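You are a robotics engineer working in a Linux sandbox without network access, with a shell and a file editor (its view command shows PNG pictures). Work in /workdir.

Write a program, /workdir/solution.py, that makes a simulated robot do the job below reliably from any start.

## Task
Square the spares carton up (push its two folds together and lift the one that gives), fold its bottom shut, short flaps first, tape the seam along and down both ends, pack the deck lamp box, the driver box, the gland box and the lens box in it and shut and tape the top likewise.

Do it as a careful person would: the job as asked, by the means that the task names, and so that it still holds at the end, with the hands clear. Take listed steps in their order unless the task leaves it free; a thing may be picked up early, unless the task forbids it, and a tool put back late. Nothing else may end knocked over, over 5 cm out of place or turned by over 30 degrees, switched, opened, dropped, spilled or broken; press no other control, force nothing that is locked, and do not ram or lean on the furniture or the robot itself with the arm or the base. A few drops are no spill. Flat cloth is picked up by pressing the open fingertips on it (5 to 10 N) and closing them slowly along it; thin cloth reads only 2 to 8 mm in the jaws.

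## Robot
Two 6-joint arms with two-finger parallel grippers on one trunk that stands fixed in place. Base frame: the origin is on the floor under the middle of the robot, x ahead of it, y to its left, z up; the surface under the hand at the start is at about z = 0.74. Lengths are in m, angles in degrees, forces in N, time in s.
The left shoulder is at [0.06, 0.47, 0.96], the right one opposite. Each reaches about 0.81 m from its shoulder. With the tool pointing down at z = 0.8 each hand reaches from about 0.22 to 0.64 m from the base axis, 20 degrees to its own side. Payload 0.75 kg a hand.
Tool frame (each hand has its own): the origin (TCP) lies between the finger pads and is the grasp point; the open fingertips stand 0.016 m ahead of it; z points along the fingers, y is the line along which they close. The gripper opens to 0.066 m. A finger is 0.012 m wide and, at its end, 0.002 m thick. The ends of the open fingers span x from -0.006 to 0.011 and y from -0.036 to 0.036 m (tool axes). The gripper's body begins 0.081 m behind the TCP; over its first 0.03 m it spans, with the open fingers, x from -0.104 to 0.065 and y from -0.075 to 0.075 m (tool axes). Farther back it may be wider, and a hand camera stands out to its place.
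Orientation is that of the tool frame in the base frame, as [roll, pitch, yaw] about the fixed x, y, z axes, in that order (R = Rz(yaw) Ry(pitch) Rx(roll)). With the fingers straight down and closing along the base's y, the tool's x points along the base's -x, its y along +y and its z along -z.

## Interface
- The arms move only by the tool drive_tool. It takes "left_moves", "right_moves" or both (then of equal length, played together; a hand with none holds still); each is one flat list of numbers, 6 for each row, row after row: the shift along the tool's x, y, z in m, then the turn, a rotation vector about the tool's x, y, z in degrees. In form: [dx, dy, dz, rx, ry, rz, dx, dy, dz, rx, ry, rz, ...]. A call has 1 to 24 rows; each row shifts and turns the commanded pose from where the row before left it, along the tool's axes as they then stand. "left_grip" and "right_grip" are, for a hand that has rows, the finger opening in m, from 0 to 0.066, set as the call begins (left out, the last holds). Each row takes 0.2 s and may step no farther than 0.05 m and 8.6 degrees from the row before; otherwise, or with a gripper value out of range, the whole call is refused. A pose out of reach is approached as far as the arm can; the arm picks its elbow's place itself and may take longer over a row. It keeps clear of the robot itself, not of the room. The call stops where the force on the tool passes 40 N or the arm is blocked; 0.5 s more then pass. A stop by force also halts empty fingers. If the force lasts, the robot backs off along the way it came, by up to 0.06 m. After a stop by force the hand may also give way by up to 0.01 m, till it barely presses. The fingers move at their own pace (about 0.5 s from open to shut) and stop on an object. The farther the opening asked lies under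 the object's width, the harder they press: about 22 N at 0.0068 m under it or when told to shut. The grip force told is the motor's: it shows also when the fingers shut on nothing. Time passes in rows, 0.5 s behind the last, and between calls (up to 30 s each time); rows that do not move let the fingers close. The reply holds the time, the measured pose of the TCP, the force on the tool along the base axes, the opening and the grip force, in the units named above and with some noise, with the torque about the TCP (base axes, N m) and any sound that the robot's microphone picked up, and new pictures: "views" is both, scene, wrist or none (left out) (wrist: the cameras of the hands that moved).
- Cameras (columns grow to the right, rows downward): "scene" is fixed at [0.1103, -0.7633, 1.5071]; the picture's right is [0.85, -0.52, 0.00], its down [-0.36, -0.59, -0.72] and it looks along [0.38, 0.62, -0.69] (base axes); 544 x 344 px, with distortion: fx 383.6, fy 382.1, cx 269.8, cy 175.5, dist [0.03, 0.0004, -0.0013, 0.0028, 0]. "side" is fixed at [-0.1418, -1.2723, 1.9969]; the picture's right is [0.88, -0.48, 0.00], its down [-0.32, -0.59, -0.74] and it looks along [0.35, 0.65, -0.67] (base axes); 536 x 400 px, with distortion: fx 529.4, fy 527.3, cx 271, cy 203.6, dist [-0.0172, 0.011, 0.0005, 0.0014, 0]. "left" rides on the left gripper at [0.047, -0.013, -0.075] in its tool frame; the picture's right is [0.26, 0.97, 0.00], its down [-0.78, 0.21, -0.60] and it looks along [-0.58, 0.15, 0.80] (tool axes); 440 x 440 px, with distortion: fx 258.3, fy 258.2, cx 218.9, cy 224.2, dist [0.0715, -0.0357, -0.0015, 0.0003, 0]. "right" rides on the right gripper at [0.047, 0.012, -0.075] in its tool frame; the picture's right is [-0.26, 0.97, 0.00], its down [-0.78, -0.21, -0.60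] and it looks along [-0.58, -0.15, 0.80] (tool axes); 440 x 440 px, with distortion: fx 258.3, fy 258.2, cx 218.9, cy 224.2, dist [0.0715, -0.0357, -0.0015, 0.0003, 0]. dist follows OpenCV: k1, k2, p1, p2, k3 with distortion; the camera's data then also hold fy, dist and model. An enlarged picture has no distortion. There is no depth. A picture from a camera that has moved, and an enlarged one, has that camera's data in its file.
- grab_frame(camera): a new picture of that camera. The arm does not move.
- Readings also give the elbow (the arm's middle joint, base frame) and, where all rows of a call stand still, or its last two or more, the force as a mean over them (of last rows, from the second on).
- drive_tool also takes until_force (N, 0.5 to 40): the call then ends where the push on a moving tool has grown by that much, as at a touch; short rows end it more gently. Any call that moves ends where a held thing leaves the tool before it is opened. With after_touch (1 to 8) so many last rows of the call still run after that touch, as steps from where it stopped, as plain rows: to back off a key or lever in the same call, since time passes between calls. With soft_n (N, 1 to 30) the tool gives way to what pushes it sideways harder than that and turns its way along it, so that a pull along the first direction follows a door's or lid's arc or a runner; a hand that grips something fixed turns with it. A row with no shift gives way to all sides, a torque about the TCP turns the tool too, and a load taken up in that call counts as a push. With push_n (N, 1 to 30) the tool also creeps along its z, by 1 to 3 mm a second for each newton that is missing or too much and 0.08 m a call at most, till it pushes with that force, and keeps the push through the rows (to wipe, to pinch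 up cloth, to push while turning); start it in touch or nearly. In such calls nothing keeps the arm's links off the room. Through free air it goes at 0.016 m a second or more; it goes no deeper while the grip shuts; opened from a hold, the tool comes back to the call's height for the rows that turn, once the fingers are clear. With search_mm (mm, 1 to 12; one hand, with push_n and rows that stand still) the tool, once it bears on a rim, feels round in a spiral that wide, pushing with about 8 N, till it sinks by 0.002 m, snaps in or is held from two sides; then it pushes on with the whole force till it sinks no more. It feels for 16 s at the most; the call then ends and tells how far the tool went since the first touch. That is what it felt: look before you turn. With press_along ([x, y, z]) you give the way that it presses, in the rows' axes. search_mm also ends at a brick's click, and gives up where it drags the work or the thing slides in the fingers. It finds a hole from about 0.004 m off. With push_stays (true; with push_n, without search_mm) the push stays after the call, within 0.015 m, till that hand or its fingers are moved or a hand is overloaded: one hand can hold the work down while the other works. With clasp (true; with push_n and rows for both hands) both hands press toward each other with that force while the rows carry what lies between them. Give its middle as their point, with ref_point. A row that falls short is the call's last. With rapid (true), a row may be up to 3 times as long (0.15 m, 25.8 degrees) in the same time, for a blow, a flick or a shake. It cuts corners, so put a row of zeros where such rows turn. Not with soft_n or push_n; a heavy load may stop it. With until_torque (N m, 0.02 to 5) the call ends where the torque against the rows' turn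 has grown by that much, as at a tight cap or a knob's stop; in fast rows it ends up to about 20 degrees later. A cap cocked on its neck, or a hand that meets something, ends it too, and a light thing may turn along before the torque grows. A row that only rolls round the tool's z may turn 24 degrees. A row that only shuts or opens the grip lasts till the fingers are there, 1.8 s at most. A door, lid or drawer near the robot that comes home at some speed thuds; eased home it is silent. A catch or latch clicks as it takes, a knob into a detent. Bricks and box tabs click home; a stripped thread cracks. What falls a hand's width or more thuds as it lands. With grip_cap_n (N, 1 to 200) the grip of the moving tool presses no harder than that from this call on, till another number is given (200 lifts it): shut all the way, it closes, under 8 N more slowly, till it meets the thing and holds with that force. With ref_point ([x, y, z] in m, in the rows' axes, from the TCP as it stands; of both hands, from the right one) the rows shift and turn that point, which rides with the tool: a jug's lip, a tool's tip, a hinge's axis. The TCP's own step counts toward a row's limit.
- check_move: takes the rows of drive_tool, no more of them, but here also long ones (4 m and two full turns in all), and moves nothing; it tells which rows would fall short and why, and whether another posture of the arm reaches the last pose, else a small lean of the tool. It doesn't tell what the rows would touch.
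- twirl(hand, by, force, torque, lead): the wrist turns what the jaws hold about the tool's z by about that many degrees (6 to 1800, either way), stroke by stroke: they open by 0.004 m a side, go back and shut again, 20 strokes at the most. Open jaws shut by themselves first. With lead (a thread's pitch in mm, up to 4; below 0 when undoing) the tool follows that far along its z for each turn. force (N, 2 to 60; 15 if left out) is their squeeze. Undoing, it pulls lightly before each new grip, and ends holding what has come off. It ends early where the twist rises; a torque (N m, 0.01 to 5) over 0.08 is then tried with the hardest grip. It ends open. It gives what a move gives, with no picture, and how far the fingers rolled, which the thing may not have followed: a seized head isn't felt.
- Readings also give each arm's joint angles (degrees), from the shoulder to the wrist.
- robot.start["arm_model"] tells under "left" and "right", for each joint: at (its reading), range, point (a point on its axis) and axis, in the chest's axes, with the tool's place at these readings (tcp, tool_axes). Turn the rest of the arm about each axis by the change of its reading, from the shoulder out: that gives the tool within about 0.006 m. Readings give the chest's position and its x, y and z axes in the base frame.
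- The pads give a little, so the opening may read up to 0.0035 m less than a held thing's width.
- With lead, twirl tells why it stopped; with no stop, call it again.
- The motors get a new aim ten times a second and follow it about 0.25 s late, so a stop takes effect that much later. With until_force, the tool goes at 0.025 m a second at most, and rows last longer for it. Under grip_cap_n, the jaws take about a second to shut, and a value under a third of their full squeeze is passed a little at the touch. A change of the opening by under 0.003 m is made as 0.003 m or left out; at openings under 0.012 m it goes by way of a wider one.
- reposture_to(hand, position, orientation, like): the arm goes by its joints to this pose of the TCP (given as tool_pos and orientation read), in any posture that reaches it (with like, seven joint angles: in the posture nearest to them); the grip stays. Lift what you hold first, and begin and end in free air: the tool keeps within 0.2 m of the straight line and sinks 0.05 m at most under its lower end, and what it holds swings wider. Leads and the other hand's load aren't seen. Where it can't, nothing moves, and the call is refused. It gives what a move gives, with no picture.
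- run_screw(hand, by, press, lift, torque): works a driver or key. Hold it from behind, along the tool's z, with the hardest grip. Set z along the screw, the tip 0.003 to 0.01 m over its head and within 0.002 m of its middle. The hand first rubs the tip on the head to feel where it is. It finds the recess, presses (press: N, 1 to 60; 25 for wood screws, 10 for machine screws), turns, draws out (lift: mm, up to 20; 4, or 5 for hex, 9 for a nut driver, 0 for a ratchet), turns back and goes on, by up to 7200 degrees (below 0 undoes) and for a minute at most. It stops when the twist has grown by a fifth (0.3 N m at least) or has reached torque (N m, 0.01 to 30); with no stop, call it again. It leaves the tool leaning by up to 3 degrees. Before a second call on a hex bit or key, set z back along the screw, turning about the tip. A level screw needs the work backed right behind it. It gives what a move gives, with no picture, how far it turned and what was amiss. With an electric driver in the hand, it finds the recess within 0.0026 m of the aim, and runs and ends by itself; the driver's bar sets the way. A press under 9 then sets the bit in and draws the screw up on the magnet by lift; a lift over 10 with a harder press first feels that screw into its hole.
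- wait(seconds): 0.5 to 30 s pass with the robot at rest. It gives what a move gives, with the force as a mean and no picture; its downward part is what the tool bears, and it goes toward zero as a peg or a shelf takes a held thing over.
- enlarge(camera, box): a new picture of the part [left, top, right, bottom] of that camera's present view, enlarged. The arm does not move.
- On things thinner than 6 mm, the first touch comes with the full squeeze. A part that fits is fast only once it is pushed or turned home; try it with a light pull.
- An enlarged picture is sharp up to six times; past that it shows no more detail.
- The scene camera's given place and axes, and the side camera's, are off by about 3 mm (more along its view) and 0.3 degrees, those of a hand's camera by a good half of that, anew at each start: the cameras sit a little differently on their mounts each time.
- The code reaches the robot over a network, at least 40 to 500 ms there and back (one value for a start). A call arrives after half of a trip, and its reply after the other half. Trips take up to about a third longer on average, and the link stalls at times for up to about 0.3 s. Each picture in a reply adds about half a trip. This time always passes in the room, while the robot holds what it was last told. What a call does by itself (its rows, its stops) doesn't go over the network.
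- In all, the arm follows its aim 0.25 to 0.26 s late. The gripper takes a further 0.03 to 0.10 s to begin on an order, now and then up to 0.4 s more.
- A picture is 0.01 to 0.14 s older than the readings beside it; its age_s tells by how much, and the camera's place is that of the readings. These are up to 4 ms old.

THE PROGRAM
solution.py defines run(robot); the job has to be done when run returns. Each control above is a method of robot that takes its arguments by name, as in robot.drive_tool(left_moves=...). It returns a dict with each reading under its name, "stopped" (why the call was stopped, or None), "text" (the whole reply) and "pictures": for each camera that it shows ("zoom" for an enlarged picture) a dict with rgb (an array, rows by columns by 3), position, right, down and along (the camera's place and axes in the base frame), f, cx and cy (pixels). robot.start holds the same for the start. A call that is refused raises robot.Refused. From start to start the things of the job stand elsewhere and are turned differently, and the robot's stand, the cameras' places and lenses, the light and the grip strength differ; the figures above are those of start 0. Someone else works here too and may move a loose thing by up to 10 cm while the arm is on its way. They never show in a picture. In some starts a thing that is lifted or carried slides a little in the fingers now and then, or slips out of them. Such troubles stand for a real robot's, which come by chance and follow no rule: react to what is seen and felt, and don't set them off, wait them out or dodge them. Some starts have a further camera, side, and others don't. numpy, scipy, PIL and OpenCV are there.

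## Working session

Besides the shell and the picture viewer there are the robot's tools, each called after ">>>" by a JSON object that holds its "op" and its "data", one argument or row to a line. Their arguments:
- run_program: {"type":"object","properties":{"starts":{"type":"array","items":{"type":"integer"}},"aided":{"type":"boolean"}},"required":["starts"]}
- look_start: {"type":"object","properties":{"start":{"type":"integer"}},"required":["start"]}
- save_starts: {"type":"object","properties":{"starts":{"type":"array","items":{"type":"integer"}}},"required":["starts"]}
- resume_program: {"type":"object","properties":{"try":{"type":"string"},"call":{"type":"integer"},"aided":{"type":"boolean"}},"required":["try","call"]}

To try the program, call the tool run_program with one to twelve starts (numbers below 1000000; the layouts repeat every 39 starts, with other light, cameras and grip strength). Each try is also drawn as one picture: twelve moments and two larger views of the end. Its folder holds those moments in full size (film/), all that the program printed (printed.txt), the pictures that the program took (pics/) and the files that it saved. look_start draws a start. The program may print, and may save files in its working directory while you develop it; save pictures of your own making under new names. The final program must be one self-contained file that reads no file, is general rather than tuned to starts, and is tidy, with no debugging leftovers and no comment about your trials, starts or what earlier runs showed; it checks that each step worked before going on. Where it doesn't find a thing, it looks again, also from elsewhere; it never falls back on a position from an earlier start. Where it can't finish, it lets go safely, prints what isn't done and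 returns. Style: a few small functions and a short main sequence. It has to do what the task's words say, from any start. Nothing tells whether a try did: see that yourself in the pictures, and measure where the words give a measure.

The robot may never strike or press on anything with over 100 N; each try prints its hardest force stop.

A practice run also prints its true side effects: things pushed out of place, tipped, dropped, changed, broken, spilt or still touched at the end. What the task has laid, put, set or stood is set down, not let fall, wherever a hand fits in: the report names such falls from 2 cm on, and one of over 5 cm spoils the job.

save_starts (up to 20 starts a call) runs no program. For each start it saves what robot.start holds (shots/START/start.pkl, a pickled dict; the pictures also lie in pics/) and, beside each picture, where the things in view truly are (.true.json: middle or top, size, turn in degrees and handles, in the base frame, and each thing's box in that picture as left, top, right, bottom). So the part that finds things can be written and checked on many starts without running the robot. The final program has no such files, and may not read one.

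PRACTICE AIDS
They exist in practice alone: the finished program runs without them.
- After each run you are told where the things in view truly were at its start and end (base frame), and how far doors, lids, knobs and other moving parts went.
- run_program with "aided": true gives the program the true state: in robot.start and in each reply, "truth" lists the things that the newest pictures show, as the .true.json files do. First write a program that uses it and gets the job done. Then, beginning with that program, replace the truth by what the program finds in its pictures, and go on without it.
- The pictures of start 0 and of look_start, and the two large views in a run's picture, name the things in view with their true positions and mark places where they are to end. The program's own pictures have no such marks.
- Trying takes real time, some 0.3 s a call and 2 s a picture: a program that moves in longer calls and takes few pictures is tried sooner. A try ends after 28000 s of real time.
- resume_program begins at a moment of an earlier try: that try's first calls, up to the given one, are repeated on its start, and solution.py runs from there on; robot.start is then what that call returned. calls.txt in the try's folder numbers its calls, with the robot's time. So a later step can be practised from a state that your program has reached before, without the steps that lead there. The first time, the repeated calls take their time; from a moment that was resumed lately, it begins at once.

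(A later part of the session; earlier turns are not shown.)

```bash
cd /workdir; ls -la . dev | head -100; wc -l dev/*.py; cat dev/core.py
```

```text
.:
total 88
drwxr-xr-x  8 agent agent  4096 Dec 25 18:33 .
drwxr-xr-x 22 root  root   4096 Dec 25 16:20 ..
drwxr-xr-x  2 agent agent  4096 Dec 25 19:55 __pycache__
drwxr-xr-x  2 agent agent  4096 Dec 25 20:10 dev
drwxr-xr-x  2 agent agent  4096 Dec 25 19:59 pics
drwxr-xr-x 61 agent agent  4096 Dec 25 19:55 runs
drwxr-xr-x 41 agent agent  4096 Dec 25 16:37 shots
-rw-r--r--  1 agent agent 57273 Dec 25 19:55 solution.py
drwxr-xr-x  3 agent agent  4096 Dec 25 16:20 start0

dev:
total 152
drwxr-xr-x 2 agent agent  4096 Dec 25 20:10 .
drwxr-xr-x 8 agent agent  4096 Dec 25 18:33 ..
-rw-r--r-- 1 agent agent  8075 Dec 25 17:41 base.py
-rw-r--r-- 1 agent agent  1419 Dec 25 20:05 body.py
-rw-r--r-- 1 agent agent 13345 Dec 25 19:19 core.py
-rw-r--r-- 1 agent agent  4714 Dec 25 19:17 dbg.py
-rw-r--r-- 1 agent agent  1381 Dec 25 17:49 fit.py
-rw-r--r-- 1 agent agent   597 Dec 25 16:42 grid.py
-rw-r--r-- 1 agent agent  3093 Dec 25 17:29 kin.py
-rw-r--r-- 1 agent agent   991 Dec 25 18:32 lab.py
-rw-r--r-- 1 agent agent  1615 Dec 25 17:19 lay.py
-rwxr-xr-x 1 agent agent   173 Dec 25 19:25 lg.sh
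-rwxr-xr-x 1 agent agent   148 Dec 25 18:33 mk.sh
-rw-r--r-- 1 agent agent 25526 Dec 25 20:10 old_steps.py
-rwxr-xr-x 1 agent agent   195 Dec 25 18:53 sh.sh
-rw-r--r-- 1 agent agent  6954 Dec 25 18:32 sight.py
-rw-r--r-- 1 agent agent 25526 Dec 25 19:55 steps.py
-rw-r--r-- 1 agent agent  6697 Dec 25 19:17 survey.py
-rw-r--r-- 1 agent agent  1230 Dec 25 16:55 vis.py
   138 dev/base.py
    22 dev/body.py
   344 dev/core.py
    82 dev/dbg.py
    25 dev/fit.py
    12 dev/grid.py
    67 dev/kin.py
    15 dev/lab.py
    30 dev/lay.py
   442 dev/old_steps.py
   130 dev/sight.py
   442 dev/steps.py
   130 dev/survey.py
    22 dev/vis.py
  1901 total
import itertools

import cv2
import numpy as np
from scipy import ndimage
from scipy.optimize import least_squares
from scipy.spatial.transform import Rotation

HANDS = ("left", "right")
TABLE = 0.74
OPEN = 0.066
TIP = 0.016


class Failed(Exception):
    """A step could not be done."""


# ---------------------------------------------------------------- geometry

def vec(*values):
    return np.array(values, float)


X, Y, Z = np.eye(3)


def sin(angle):
    return np.sin(np.radians(angle))


def cos(angle):
    return np.cos(np.radians(angle))


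def wrap(angle, period=360):
    return (angle + period / 2) % period - period / 2


def norm(v):
    return float(np.linalg.norm(v))


def unit(v):
    return v / norm(v)


def heading(angle):
    return vec(cos(angle), sin(angle), 0)


def azimuth(v):
    return float(np.degrees(np.arctan2(v[1], v[0])))


def spin(rotvec):
    """Rotation matrix of a rotation vector in degrees."""
    return cv2.Rodrigues(np.radians(np.asarray(rotvec, float)))[0]


def turn_of(matrix):
    return np.degrees(Rotation.from_matrix(matrix).as_rotvec())


def aim(az, el, roll=0):
    """Tool axes for fingers that point along azimuth az, el below the horizon."""
    return spin(Z * az) @ spin(Y * (90 + el)) @ spin(Z * roll)


def tips(point, axes):
    """Tool pose that has the middle of the fingertips at the point."""
    return point - TIP * axes[:, 2], axes


def moved(pose, shift):
    return pose[0] + shift, pose[1]


def up(pose, height):
    return moved(pose, Z * height)


def steps_between(a, b, step, turn):
    return int(max(norm(b[0] - a[0]) / step, norm(turn_of(a[1].T @ b[1])) / turn)) + 1


def blend(a, b, count):
    turn = turn_of(a[1].T @ b[1])
    return [(a[0] + (b[0] - a[0]) * i / count, a[1] @ spin(turn * i / count))
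            for i in range(1, count + 1)]


# -------------------------------------------------------------- kinematics

SHOULDER = {"left": vec(0.06, 0.47, 0.96), "right": vec(0.06, -0.47, 0.96)}
MIRROR = {"left": -1, "right": 1}
UPPER_ARM, FOREARM, HAND = vec(0.05955, 0, 0.3), 0.3, 0.1997
JOINT_LOW = vec(-175, -104, 2, -175, -105, -175)
JOINT_HIGH = vec(175, 70, 178, 175, 126, 175)
REACH = 0.598
SAG = vec(0, 0.205, 0.12, 0.9, 0.4, 0.9)
PLAY = vec(0.17, 0.24, 0.14, 0.18, 0.27, 0.18)
PLAY_PER_LOAD = vec(0, 0.125, 0.07, 0, 0, 0)


def chain(hand, q):
    """Elbow, wrist and tool positions and the axes of forearm, wrist and tool."""
    side = MIRROR[hand]
    upper = spin(Z * side * q[0]) @ spin(Y * q[1])
    fore = upper @ spin(Y * q[2])
    rolled = fore @ spin(Z * side * q[3])
    tool = rolled @ spin(Y * q[4]) @ spin(Z * side * q[5])
    elbow = SHOULDER[hand] + upper @ UPPER_ARM
    wrist = elbow + fore[:, 2] * FOREARM
    return elbow, wrist, wrist + tool[:, 2] * HAND, fore, rolled, tool


def forward(hand, q):
    parts = chain(hand, q)
    return parts[2], parts[5]


def stretch(hand, pose):
    return norm(pose[0] - pose[1][:, 2] * HAND - SHOULDER[hand])


def postures(hand, pose):
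    """The two sets of joint angles that reach a pose, or none."""
    side, upper, span = MIRROR[hand], norm(UPPER_ARM), stretch(hand, pose)
    if not 0.15 < span < REACH:
        return []
    d = pose[0] - pose[1][:, 2] * HAND - SHOULDER[hand]
    crank = np.arctan2(UPPER_ARM[0], UPPER_ARM[2])
    lift = np.arccos((upper ** 2 + span ** 2 - FOREARM ** 2) / (2 * upper * span))
    bend = np.arccos((span ** 2 - upper ** 2 - FOREARM ** 2) / (2 * upper * FOREARM))
    q1, q2, q3 = np.degrees([np.arctan2(d[1], d[0]),
                             np.arctan2(np.hypot(d[0], d[1]), d[2]) - lift - crank, bend + crank])
    m = (spin(Z * q1) @ spin(Y * (q2 + q3))).T @ pose[1]
    q4, q5, q6 = np.degrees([np.arctan2(m[1, 2], m[0, 2]), np.arccos(np.clip(m[2, 2], -1, 1)),
                             np.arctan2(m[2, 1], -m[2, 0])])
    return [vec(side * q1, q2, q3, side * q4, q5, side * q6),
            vec(side * q1, q2, q3, side * wrap(q4 + 180), -q5, side * wrap(q6 + 180))]


def nearest_posture(hand, pose, last):
    options = [last + wrap(q - last) for q in postures(hand, pose)]
    return min(options, key=lambda q: np.abs(q - last).sum()) if options else None


def leeway(hand, poses, q):
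    """Degrees that the joints keep from their ends, and from a flip, along the poses."""
    least = min((q - JOINT_LOW).min(), (JOINT_HIGH - q).min())
    for a, b in zip(poses, poses[1:]):
        for pose in blend(a, b, steps_between(a, b, 0.02, 4)):
            last, q = q, nearest_posture(hand, pose, q)
            if q is None:
                return -360
            least = min(least, (q - JOINT_LOW).min(), (JOINT_HIGH - q).min(), 30 - np.abs(q - last).max())
    return least


def best_posture(hand, poses):
    """Leeway and joint angles at the first pose from which the others follow best."""
    options = [(leeway(hand, poses, q), q) for q in postures(hand, poses[0])]
    return max(options, default=(-360, None), key=lambda o: min(o[0], 15) - 0.01 * np.abs(o[1][[3, 5]]).sum())


def gravity(hand, q, load):
    """Torque of the arm's weight and its load (kg, place in the tool) about each joint."""
    elbow, wrist, point, fore, rolled, tool = chain(hand, q)
    side, root = MIRROR[hand], SHOULDER[hand]
    masses = [((root + elbow) / 2, 0.8, 2), ((elbow + wrist) / 2, 0.6, 3),
              (wrist + 0.075 * tool[:, 2], 0.9, 6), (point + tool @ load[1], load[0], 6)]
    axes = [(root, Z), (root, fore[:, 1]), (elbow, fore[:, 1]), (wrist, side * fore[:, 2]),
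            (wrist, rolled[:, 1]), (wrist, side * tool[:, 2])]
    return vec(*[sum(9.81 * mass * (axis[1] * (at - on)[0] - axis[0] * (at - on)[1])
                     for at, mass, joints in masses if j < joints) for j, (on, axis) in enumerate(axes)])


# ------------------------------------------------------------------ motion

NO_LOAD = (0.0, vec(0, 0, 0))


class Arm:
    """Where an arm is meant to be, and the command that gets it there despite sag and friction."""

    def __init__(self, hand, reading):
        self.hand, self.load, self.errors = hand, NO_LOAD, np.zeros(12)
        self.reset(reading)

    def reset(self, reading):
        """Start anew from the readings; the command is only a guess until the next move by the joints."""
        self.q, self.way, self.sure = joints_in(reading, self.hand) + self.errors[:6], np.zeros(6), False
        self.sent = self.command(self.truly(reading), self.q)

    def truly(self, reading):
        return corrected(self.hand, joints_in(reading, self.hand), self.errors, pose_in(reading, self.hand))

    def command(self, pose, q=None):
        q = nearest_posture(self.hand, pose, self.q) if q is None else q
        if q is None:
            raise Failed(f"a place is out of the {self.hand} arm's reach")
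        self.way = np.clip(self.way + (q - self.q) / 0.06, -1, 1)
        self.goal, self.q = pose, q
        torque = gravity(self.hand, q, self.load)
        lead = self.way * (PLAY + PLAY_PER_LOAD * np.abs(torque)) - SAG * torque
        return moved(forward(self.hand, q + lead - self.errors[:6]), -self.errors[6:9])

    def row_to(self, pose):
        point, axes = self.sent
        self.sent = pose
        return [float(v) for v in (*(axes.T @ (pose[0] - point)), *turn_of(axes.T @ pose[1]))]


def pose_in(reading, hand):
    return (vec(*reading[hand + "_tool_pos"]),
            Rotation.from_euler("xyz", reading[hand + "_orientation"], degrees=True).as_matrix())


def joints_in(reading, hand):
    return np.delete(reading[hand + "_joint angles"], 2)


def corrected(hand, q, errors, pose):
    """Where something on the hand truly is, given the errors of the joints' zeros and of the arm's place."""
    read, true = forward(hand, q), forward(hand, q + errors[:6])
    turn = true[1] @ read[1].T
    return true[0] + errors[6:9] + turn @ (pose[0] - read[0]), turn @ pose[1]


class Rig:
    """Both arms, moved through poses in the base frame."""

    def __init__(self, robot):
        self.robot, self.reading = robot, robot.start
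        self.arms = {hand: Arm(hand, robot.start) for hand in HANDS}

    def call(self, name, **arguments):
        self.reading = getattr(self.robot, name)(**arguments)
        return self.reading

    def goal(self, hand):
        return self.arms[hand].goal

    def at(self, hand):
        return self.arms[hand].truly(self.reading)

    def force(self, hand):
        return vec(*self.reading[hand + "_ft_force"])

    def width(self, hand):
        return self.reading[hand + "_width"]

    def rows(self, paths, step, turn):
        """For each row to be played, its six numbers for each hand."""
        arms, rows = {hand: self.arms[hand] for hand in paths}, []
        for i in range(max(map(len, paths.values()))):
            ends = {hand: path[min(i, len(path) - 1)] for hand, path in paths.items()}
            count = max(steps_between(arms[h].goal, ends[h], step, turn) for h in arms)
            legs = {h: blend(arms[h].goal, ends[h], count) for h in arms}
            for k in range(count):
                sent = {h: arms[h].command(legs[h][k]) for h in arms}
                parts = max(steps_between(arms[h].sent, sent[h], 0.049, 8.5) for h in arms)
                split = {h: blend(arms[h].sent, sent[h], parts) for h in arms}
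                rows += [{h: arms[h].row_to(split[h][n]) for h in arms} for n in range(parts)]
        return rows

    def move(self, step=0.04, turn=7.5, rest=0, grips=None, **paths):
        """Take the named hands through their poses together; False if they were stopped."""
        paths = {hand: path if isinstance(path, list) else [path] for hand, path in paths.items()}
        for hand, path in paths.items():
            if leeway(hand, [self.goal(hand)] + path, self.arms[hand].q) == -360:
                raise Failed(f"a place is out of the {hand} arm's reach")
        rows = self.rows(paths, step, turn) + [{hand: [0.0] * 6 for hand in paths}] * rest
        extra = {hand + "_grip": width for hand, width in (grips or {}).items()}
        for i in range(0, len(rows), 24):
            moves = {hand + "_moves": [v for row in rows[i:i + 24] for v in row[hand]] for hand in paths}
            reading = self.call("drive_tool", **moves, **extra)
            if reading["stopped"] or "out of reach" in reading["text"]:
                for hand in paths:
                    self.arms[hand].reset(reading)
                return False
        return True

    def shift(self, step=0.04, **shifts):
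        return self.move(step=step, **{hand: moved(self.goal(hand), by) for hand, by in shifts.items()})

    def grip(self, **widths):
        return self.move(rest=2, grips=widths, **{hand: self.goal(hand) for hand in widths})

    def settle(self, tolerance=0.002, **poses):
        """Take out what the readings still show between the hands and these poses."""
        for _ in range(2):
            errors = {hand: pose[0] - self.at(hand)[0] for hand, pose in poses.items()}
            errors = {hand: np.clip(e, -0.015, 0.015) for hand, e in errors.items() if norm(e) > tolerance}
            if errors:
                self.shift(**errors)

    def follow(self, limit=0.035, **paths):
        """Take the hands through their poses against a resistance, leading them by as much as they lag."""
        leads = {hand: np.zeros(3) for hand in paths}
        for poses in zip(*paths.values()):
            poses = dict(zip(paths, poses))
            for _ in range(3):
                if not self.move(step=0.012, turn=4, **{h: moved(poses[h], leads[h]) for h in paths}):
                    return False
                lags = {hand: poses[hand][0] - self.at(hand)[0] for hand in paths}
                for hand, lag in lags.items():
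                    leads[hand] = (leads[hand] + lag) * min(1, limit / (norm(leads[hand] + lag) + 1e-9))
                if max(map(norm, lags.values())) < 0.006:
                    break
            else:
                if max(map(norm, lags.values())) > 0.012:
                    return False
        return True

    def reposture(self, hand, *poses):
        """Go by the joints to the first pose, in the posture that suits the others."""
        arm, q = self.arms[hand], best_posture(hand, poses)[1]
        if q is None:
            raise Failed(f"a place is out of the {hand} arm's reach")
        arm.sent = arm.command(poses[0], q)
        angles = Rotation.from_matrix(arm.sent[1]).as_euler("xyz", degrees=True)
        reading = self.call("reposture_to", hand=hand, position=arm.sent[0].tolist(),
                            orientation=angles.tolist(), like=np.insert(q, 2, 0).tolist())
        arm.sure = True
        if reading["stopped"]:
            arm.reset(reading)

    def travel(self, hand, *poses):
        """Go through free air to the first pose, ready to follow the others."""
        if self.arms[hand].sure and leeway(hand, [self.goal(hand), *poses], self.arms[hand].q) > 8:
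            self.move(**{hand: poses[0]})
        else:
            self.reposture(hand, *poses)

    def look(self, camera):
        """A new picture, with its camera where it truly is."""
        view = View(self.robot.grab_frame(camera=camera)["pictures"][camera])
        if camera in HANDS:
            view.mount(camera, joints_in(self.reading, camera))
            view.correct(self.arms[camera].errors)
        return view
```

```bash
cd /workdir; cat dev/sight.py dev/survey.py
```

```text
# ------------------------------------------------------------------- sight

class View:
    """A picture, its camera, and how far off that camera may be from where it is said to be."""

    def __init__(self, picture):
        self.eye = vec(*picture["position"])
        self.axes = np.column_stack([picture[key] for key in ("right", "down", "along")])
        self.lens = np.array([[picture["f"], 0, picture["cx"]],
                              [0, picture.get("fy", picture["f"]), picture["cy"]], [0, 0, 1]])
        self.dist = vec(*picture.get("dist", [0] * 5))
        self.hand, self.doubt, self.off = None, np.repeat((0.4, 0.003), 3), np.zeros(6)
        self.rgb = cv2.GaussianBlur(picture["rgb"].astype(np.float32), (0, 0), 0.8) + 2
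        red, green, blue = np.log(self.rgb).transpose(2, 0, 1)
        self.tint, self.hue = red - blue, red - 2 * green + blue

    def mount(self, hand, q):
        self.hand, self.q, self.read = hand, q, (self.eye, self.axes)

    def correct(self, errors):
        eye, self.axes = corrected(self.hand, self.q, errors, self.read)
        self.eye, self.off = eye + self.axes @ errors[9:], np.zeros(6)

    def camera(self, off=None):
        off = self.off if off is None else off
        return self.eye + off[3:], spin(off[:3]) @ self.axes

    def pixels(self, points):
        eye, axes = self.camera()
        local = (points - eye) @ axes
        x, y = np.moveaxis(local[..., :2] / np.maximum(local[..., 2:], 1e-3), -1, 0)
        k1, k2, p1, p2, _ = self.dist
        r2 = np.minimum(x * x + y * y, 1.8)
        gain = 1 + k1 * r2 + k2 * r2 * r2
        return (self.lens[0, 2] + self.lens[0, 0] * (x * gain + 2 * p1 * x * y + p2 * (r2 + 2 * x * x)),
                self.lens[1, 2] + self.lens[1, 1] * (y * gain + 2 * p2 * x * y + p1 * (r2 + 2 * y * y)))

    def sample(self, image, points):
        """The image's values where the points appear; NaN outside it."""
        columns, rows = self.pixels(points)
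        return ndimage.map_coordinates(image, [rows, columns], order=1, cval=np.nan)

    def card(self):
        """1 on card or tape, 0 on other things, NaN on the dark robot."""
        bright = self.rgb[..., 0] > 90
        counts, levels = np.histogram(self.tint[bright], 60, (0.2, 0.8))
        counts = ndimage.gaussian_filter1d(counts.astype(float), 2)
        level = levels[24 + np.argmax(np.sqrt(counts[24:]) * (1 + np.sqrt(counts[:36])) ** 0.3)]
        share = np.clip((self.tint - level) / 0.2 + 1.1, 0, 1) * (np.abs(self.hue + 0.1) < 0.3)
        robot = (self.rgb[..., 0] < 45) | (self.rgb[..., 0] < 85) & (self.tint < level - 0.3)
        robot = ndimage.binary_dilation(ndimage.binary_opening(robot, iterations=3), iterations=2)
        return np.where(robot, np.nan, share)


def panel(corner, one, other):
    return np.array([corner, corner + one, corner + one + other, corner + other])


def block(middle, axes, size):
    """The six faces of a cuboid."""
    e = (axes * size).T
    return np.array([panel(middle - e.sum(0) / 2 + far * e[i], e[i - 1], e[i - 2])
                     for i in range(3) for far in (0, 1)])


def hits(panels, eye, rays):
    """For each ray the multiple of it at which it first meets a panel; infinite if it meets none."""
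    one, other = panels[:, 1] - panels[:, 0], panels[:, 3] - panels[:, 0]
    inverse = np.linalg.inv(np.stack([one, other, np.cross(one, other)], -1))
    start, along = np.einsum("fij,fj->fi", inverse, eye - panels[:, 0]), np.einsum("fij,nj->nfi", inverse, rays)
    far = -start[:, 2] / np.where(along[..., 2] == 0, 1e-12, along[..., 2])
    at = start[:, :2] + far[..., None] * along[..., :2]
    return np.where((far > 0) & (np.abs(at - 0.5) <= 0.5).all(-1), far, np.inf).min(1)


def edge_points(panels, count=14):
    edges = np.roll(panels, -1, 1) - panels
    points = panels[:, :, None] + edges[:, :, None] * ((np.arange(count) + 0.5) / count)[:, None]
    return points.reshape(-1, 3), np.repeat(edges.reshape(-1, 3), count, 0)


def match_outline(view, image, panels, span):
    """Where the thing's outline lies in the image, searched within span pixels of the model's."""
    eye, axes = view.camera()
    points, edges = edge_points(panels)
    rays, across = points - eye, np.cross(points - eye, edges)
    length = np.linalg.norm(across, axis=1) / np.linalg.norm(rays, axis=1)
    across /= (length * view.lens[0, 0] + 1e-12)[:, None]
    ahead, behind = (np.isfinite(hits(panels, eye, rays + k * across)) for k in (1, -1))
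    index = np.flatnonzero(ahead != behind)
    across = across[index] * np.where(behind[index], 1, -1)[:, None]
    steps = np.arange(-span - 4, span + 5)
    values = view.sample(image, points[index, None] + across[:, None] * steps[:, None])
    windows = np.lib.stride_tricks.sliding_window_view(values, 9, axis=1)
    contrast = np.nan_to_num(windows @ vec(1, 1, 1, 1, 0, -1, -1, -1, -1) / 4)
    best = np.argmax(contrast - 0.3 * np.abs(steps[4:-4]) / span, 1)
    rows = np.arange(len(index))
    found, in_sight = contrast[rows, best] > 0.55, np.isfinite(windows[:, span]).all(1)
    offset = np.nan_to_num(steps[4 + best] + windows[rows, best, 2:7].sum(1) - 2.5)
    normals = np.cross(rays[index] + across * offset[:, None], edges[index])
    normals /= np.linalg.norm(normals, axis=1, keepdims=True)
    weight = length[index] / np.linalg.norm(rays[index], axis=1)
    good = found & in_sight & (np.abs(offset) < 2.2)
    return index[found], normals[found] @ axes, np.sqrt(weight[found]), weight[good].sum(), weight[in_sight].sum()


def fit(views, images, model, guess, spread, spans=(40, 28, 18, 12, 8, 5, 4)):
    """Model values, refined with the cameras, whose outline fits the images; and the share of it that does."""
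    count, doubts = len(guess), np.concatenate([spread] + [view.doubt for view in views])
    x = np.concatenate([np.zeros(count)] + [view.off / view.doubt for view in views])
    for span in spans:
        panels = model(guess + x[:count] * spread)
        matches = [match_outline(view, image, panels, span) for view, image in zip(views, images)]

        def misfit(x):
            points, parts = edge_points(model(guess + x[:count] * spread))[0], [x]
            for view, off, (index, normals, weight, _, _) in zip(views, (x * doubts)[count:].reshape(-1, 6), matches):
                eye, axes = view.camera(off)
                local = (points[index] - eye) @ axes
                error = view.lens[0, 0] * (local * normals).sum(1) / np.linalg.norm(local, axis=1)
                parts.append(0.8 * weight * error / (1 + (4 * error / span) ** 2) ** 0.25)
            return np.concatenate(parts)

        x = least_squares(misfit, x, method="lm", max_nfev=5 * (len(x) + 1), diff_step=None).x
        for view, off in zip(views, (x * doubts)[count:].reshape(-1, 6)):
            view.off = off
    good, in_sight = np.sum([match[3:] for match in matches], 0)
    return guess + x[:count] * spread, good / (in_sight + 0.2)


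# ------------------------------------------------------------------ survey

LONG, SHORT, TALL, FLAP = 0.22, 0.15, 0.102, 0.076
ERROR_SIZES = vec(0.9, 0.6, 0.6, 2.7, 2.7, 2.7, 0.005, 0.005, 0.003, 0.0018, 0.0018, 0.0018)
HOME = {"left": (vec(0.33, 0.28, 1.0), aim(-40, 80)), "right": (vec(0.33, -0.36, 1.0), aim(20, 80))}


def flat_model(place):
    """The flat carton; its place is that of the middle of its lower long wall."""
    middle, f, u = vec(*place[:2], TABLE), heading(place[2]), heading(place[2] + 90)
    return np.array([panel(middle - half * f + start * u + low * Z, 2 * half * f, length * u + rise * Z)
                     for half, start, low, length, rise in (
                         (0.127, -0.108, 0.002, 0.216, 0), (0.123, -0.036, 0.0105, 0.142, -0.005),
                         (0.127, -0.258, 0.011, 0.216, 0.002), (0.123, -0.256, 0.006, 0.142, -0.005),
                         (0.05, -0.261, 0.007, 0.372, -0.003))])


def flat_middle(place):
    return vec(*place[:2], TABLE) - 0.075 * heading(place[2] + 90)


def plan(views, images, height, cell):
    """The images as seen from above on a level, and the places of the cells."""
    places = np.stack(np.meshgrid(np.arange(0.05, 0.8, cell), np.arange(-0.9, 0.45, cell), TABLE + height), -1)[:, :, 0]
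    values = np.array([view.sample(image, places) for view, image in zip(views, images)])
    known = np.isfinite(values).sum(0)
    return np.where(known, np.nansum(values, 0) / np.maximum(known, 1), np.nan), places


def find_patch(seen, places, size, yaws):
    """Middle and turn of the rectangle that best fits what is seen from above."""
    cell = places[0, 1, 0] - places[0, 0, 0]
    half = int(0.8 * max(size) / cell)
    x, y = np.meshgrid(*[np.arange(-half, half + 1) * cell] * 2)
    best = (-np.inf,)
    for yaw in yaws:
        beyond = np.maximum(np.abs(x * cos(yaw) + y * sin(yaw)) - size[0] / 2,
                            np.abs(y * cos(yaw) - x * sin(yaw)) - size[1] / 2)
        kernel = (beyond < 0) * 2.0 - (beyond < 0.2 * min(size))
        score = cv2.filter2D(np.nan_to_num(seen - 0.5), -1, kernel / (beyond < 0).sum())
        best = max(best, (score.max(), *places.reshape(-1, 3)[score.argmax()][:2], yaw))
    return vec(*best[1:])


def spot_flat(views):
    rough = find_patch(*plan(views, [view.card() for view in views], 0.01, 0.01), (0.25, 0.37), range(-48, 60, 6))
    return rough + 0.075 * heading(rough[2] + 90)


def viewing_pose(hand, target, az, el, roll, distance):
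    """Tool pose from which the hand's camera sees the target, above the fingers, from that direction."""
    sight = vec(-0.7, -0.15 * MIRROR[hand], 0.7)
    axes = aim(az, el, roll) @ spin(unit(np.cross(sight, Z)) * np.degrees(np.arccos(unit(sight)[2])))
    return target - axes @ (unit(sight) * distance + vec(0.047, 0.012 * MIRROR[hand], -0.075)), axes


def viewpoints(hand, target, count):
    """Poses in free air that see the target with the wrist in the most different postures."""
    options = []
    for turn, el, roll, distance in itertools.product((-50, -25, 0, 25, 50), (42, 58, 75), range(-135, 225, 45),
                                                      (0.36, 0.44, 0.52)):
        pose = viewing_pose(hand, target, azimuth(target - SHOULDER[hand]) + turn, el, roll, distance)
        wrist = pose[0] - HAND * pose[1][:, 2]
        room, q = best_posture(hand, [pose])
        if room > 10 and abs(q[4]) > 20 and min(pose[0][2] + 0.06, wrist[2]) > 0.99 and 0.22 < pose[0][0] < 0.47 > wrist[0]:
            options.append((np.r_[q, distance * 500, el], pose))
    chosen = [min(options, key=lambda o: o[0][6] - o[0][7])]
    while len(chosen) < count:
        chosen.append(max(options, key=lambda o: min(norm((o[0] - c[0])[3:6] * (1, 1.5, 0.7)) for c in chosen)
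                          - 0.6 * o[0][6] + o[0][7]))
    return [pose for _, pose in sorted(chosen, key=lambda o: o[0][5])]


def arm_errors(views, place):
    """Errors of both arms, and the flat carton's place, that make the views fitted to it agree."""
    middle, sizes = flat_middle(place), np.concatenate([ERROR_SIZES, ERROR_SIZES, (0.05, 0.05, 10)])
    seen = [view.camera() for view in views]

    def misfit(x):
        values, parts = x * sizes, [x]
        for view, (eye, axes) in zip(views, seen):
            view.correct(values[:12] if view.hand == "left" else values[12:24])
            turn = view.axes @ axes.T
            error = np.concatenate([turn_of(turn @ spin(-Z * values[26])) / 0.6,
                                    (view.eye + turn @ (middle - eye) - flat_middle(place + values[24:])) / 0.0015])
            parts.append(error / (1 + error @ error / 12) ** 0.25)
        return np.concatenate(parts)

    x = least_squares(misfit, np.zeros(27)).x
    agreeing = np.linalg.norm(misfit(x)[27:].reshape(-1, 6), axis=1) < 5
    return (x * sizes)[:12], (x * sizes)[12:24], place + (x * sizes)[24:], agreeing


def loose_fit(view, place):
    """Fit a view of an uncalibrated hand to the flat carton."""
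    view.doubt, image, tries = np.repeat((4, 0.02), 3), view.card(), []
    for guess in (place, spot_flat([view])):
        eye, axes = view.camera(np.zeros(6))
        turn = spin(Z * (place[2] - guess[2]))
        shift = flat_middle(place) + turn @ (eye - flat_middle(guess)) - eye
        view.off = np.concatenate([turn_of(turn), shift])
        tries.append((fit([view], [image], flat_model, place, np.full(3, 1e-6))[1] - 0.01 * len(tries), view.off))
    quality, view.off = max(tries, key=lambda t: t[0])
    view.doubt = np.repeat((0.5, 0.002), 3)
    return quality


def calibrate(rig):
    """Find the flat carton and, from pictures of it, how far the arms truly are from their readings."""
    for hand in HANDS:
        rig.reposture(hand, HOME[hand])
    for _ in range(3):
        rig.reposture("right", viewing_pose("right", vec(0.38, -0.28, TABLE), 20, 66, 0, 0.47))
        views = [rig.look("right"), rig.look("scene")]
        place, views = spot_flat(views), []
        for hand in ("right", "left"):
            for pose in viewpoints(hand, flat_middle(place), 6):
                rig.reposture(hand, pose)
                views.append(rig.look(hand))
            rig.reposture(hand, HOME[hand])
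        good = [view for view in views if loose_fit(view, place) > 0.85]
        *errors, place, agreeing = arm_errors(good, place)
        if all(sum(view.hand == hand for view in itertools.compress(good, agreeing)) >= 4 for hand in HANDS):
            for hand, values in zip(HANDS, errors):
                rig.arms[hand].errors = values
                rig.arms[hand].reset(rig.reading)
            return place
    raise Failed("the flat carton wasn't found")
```

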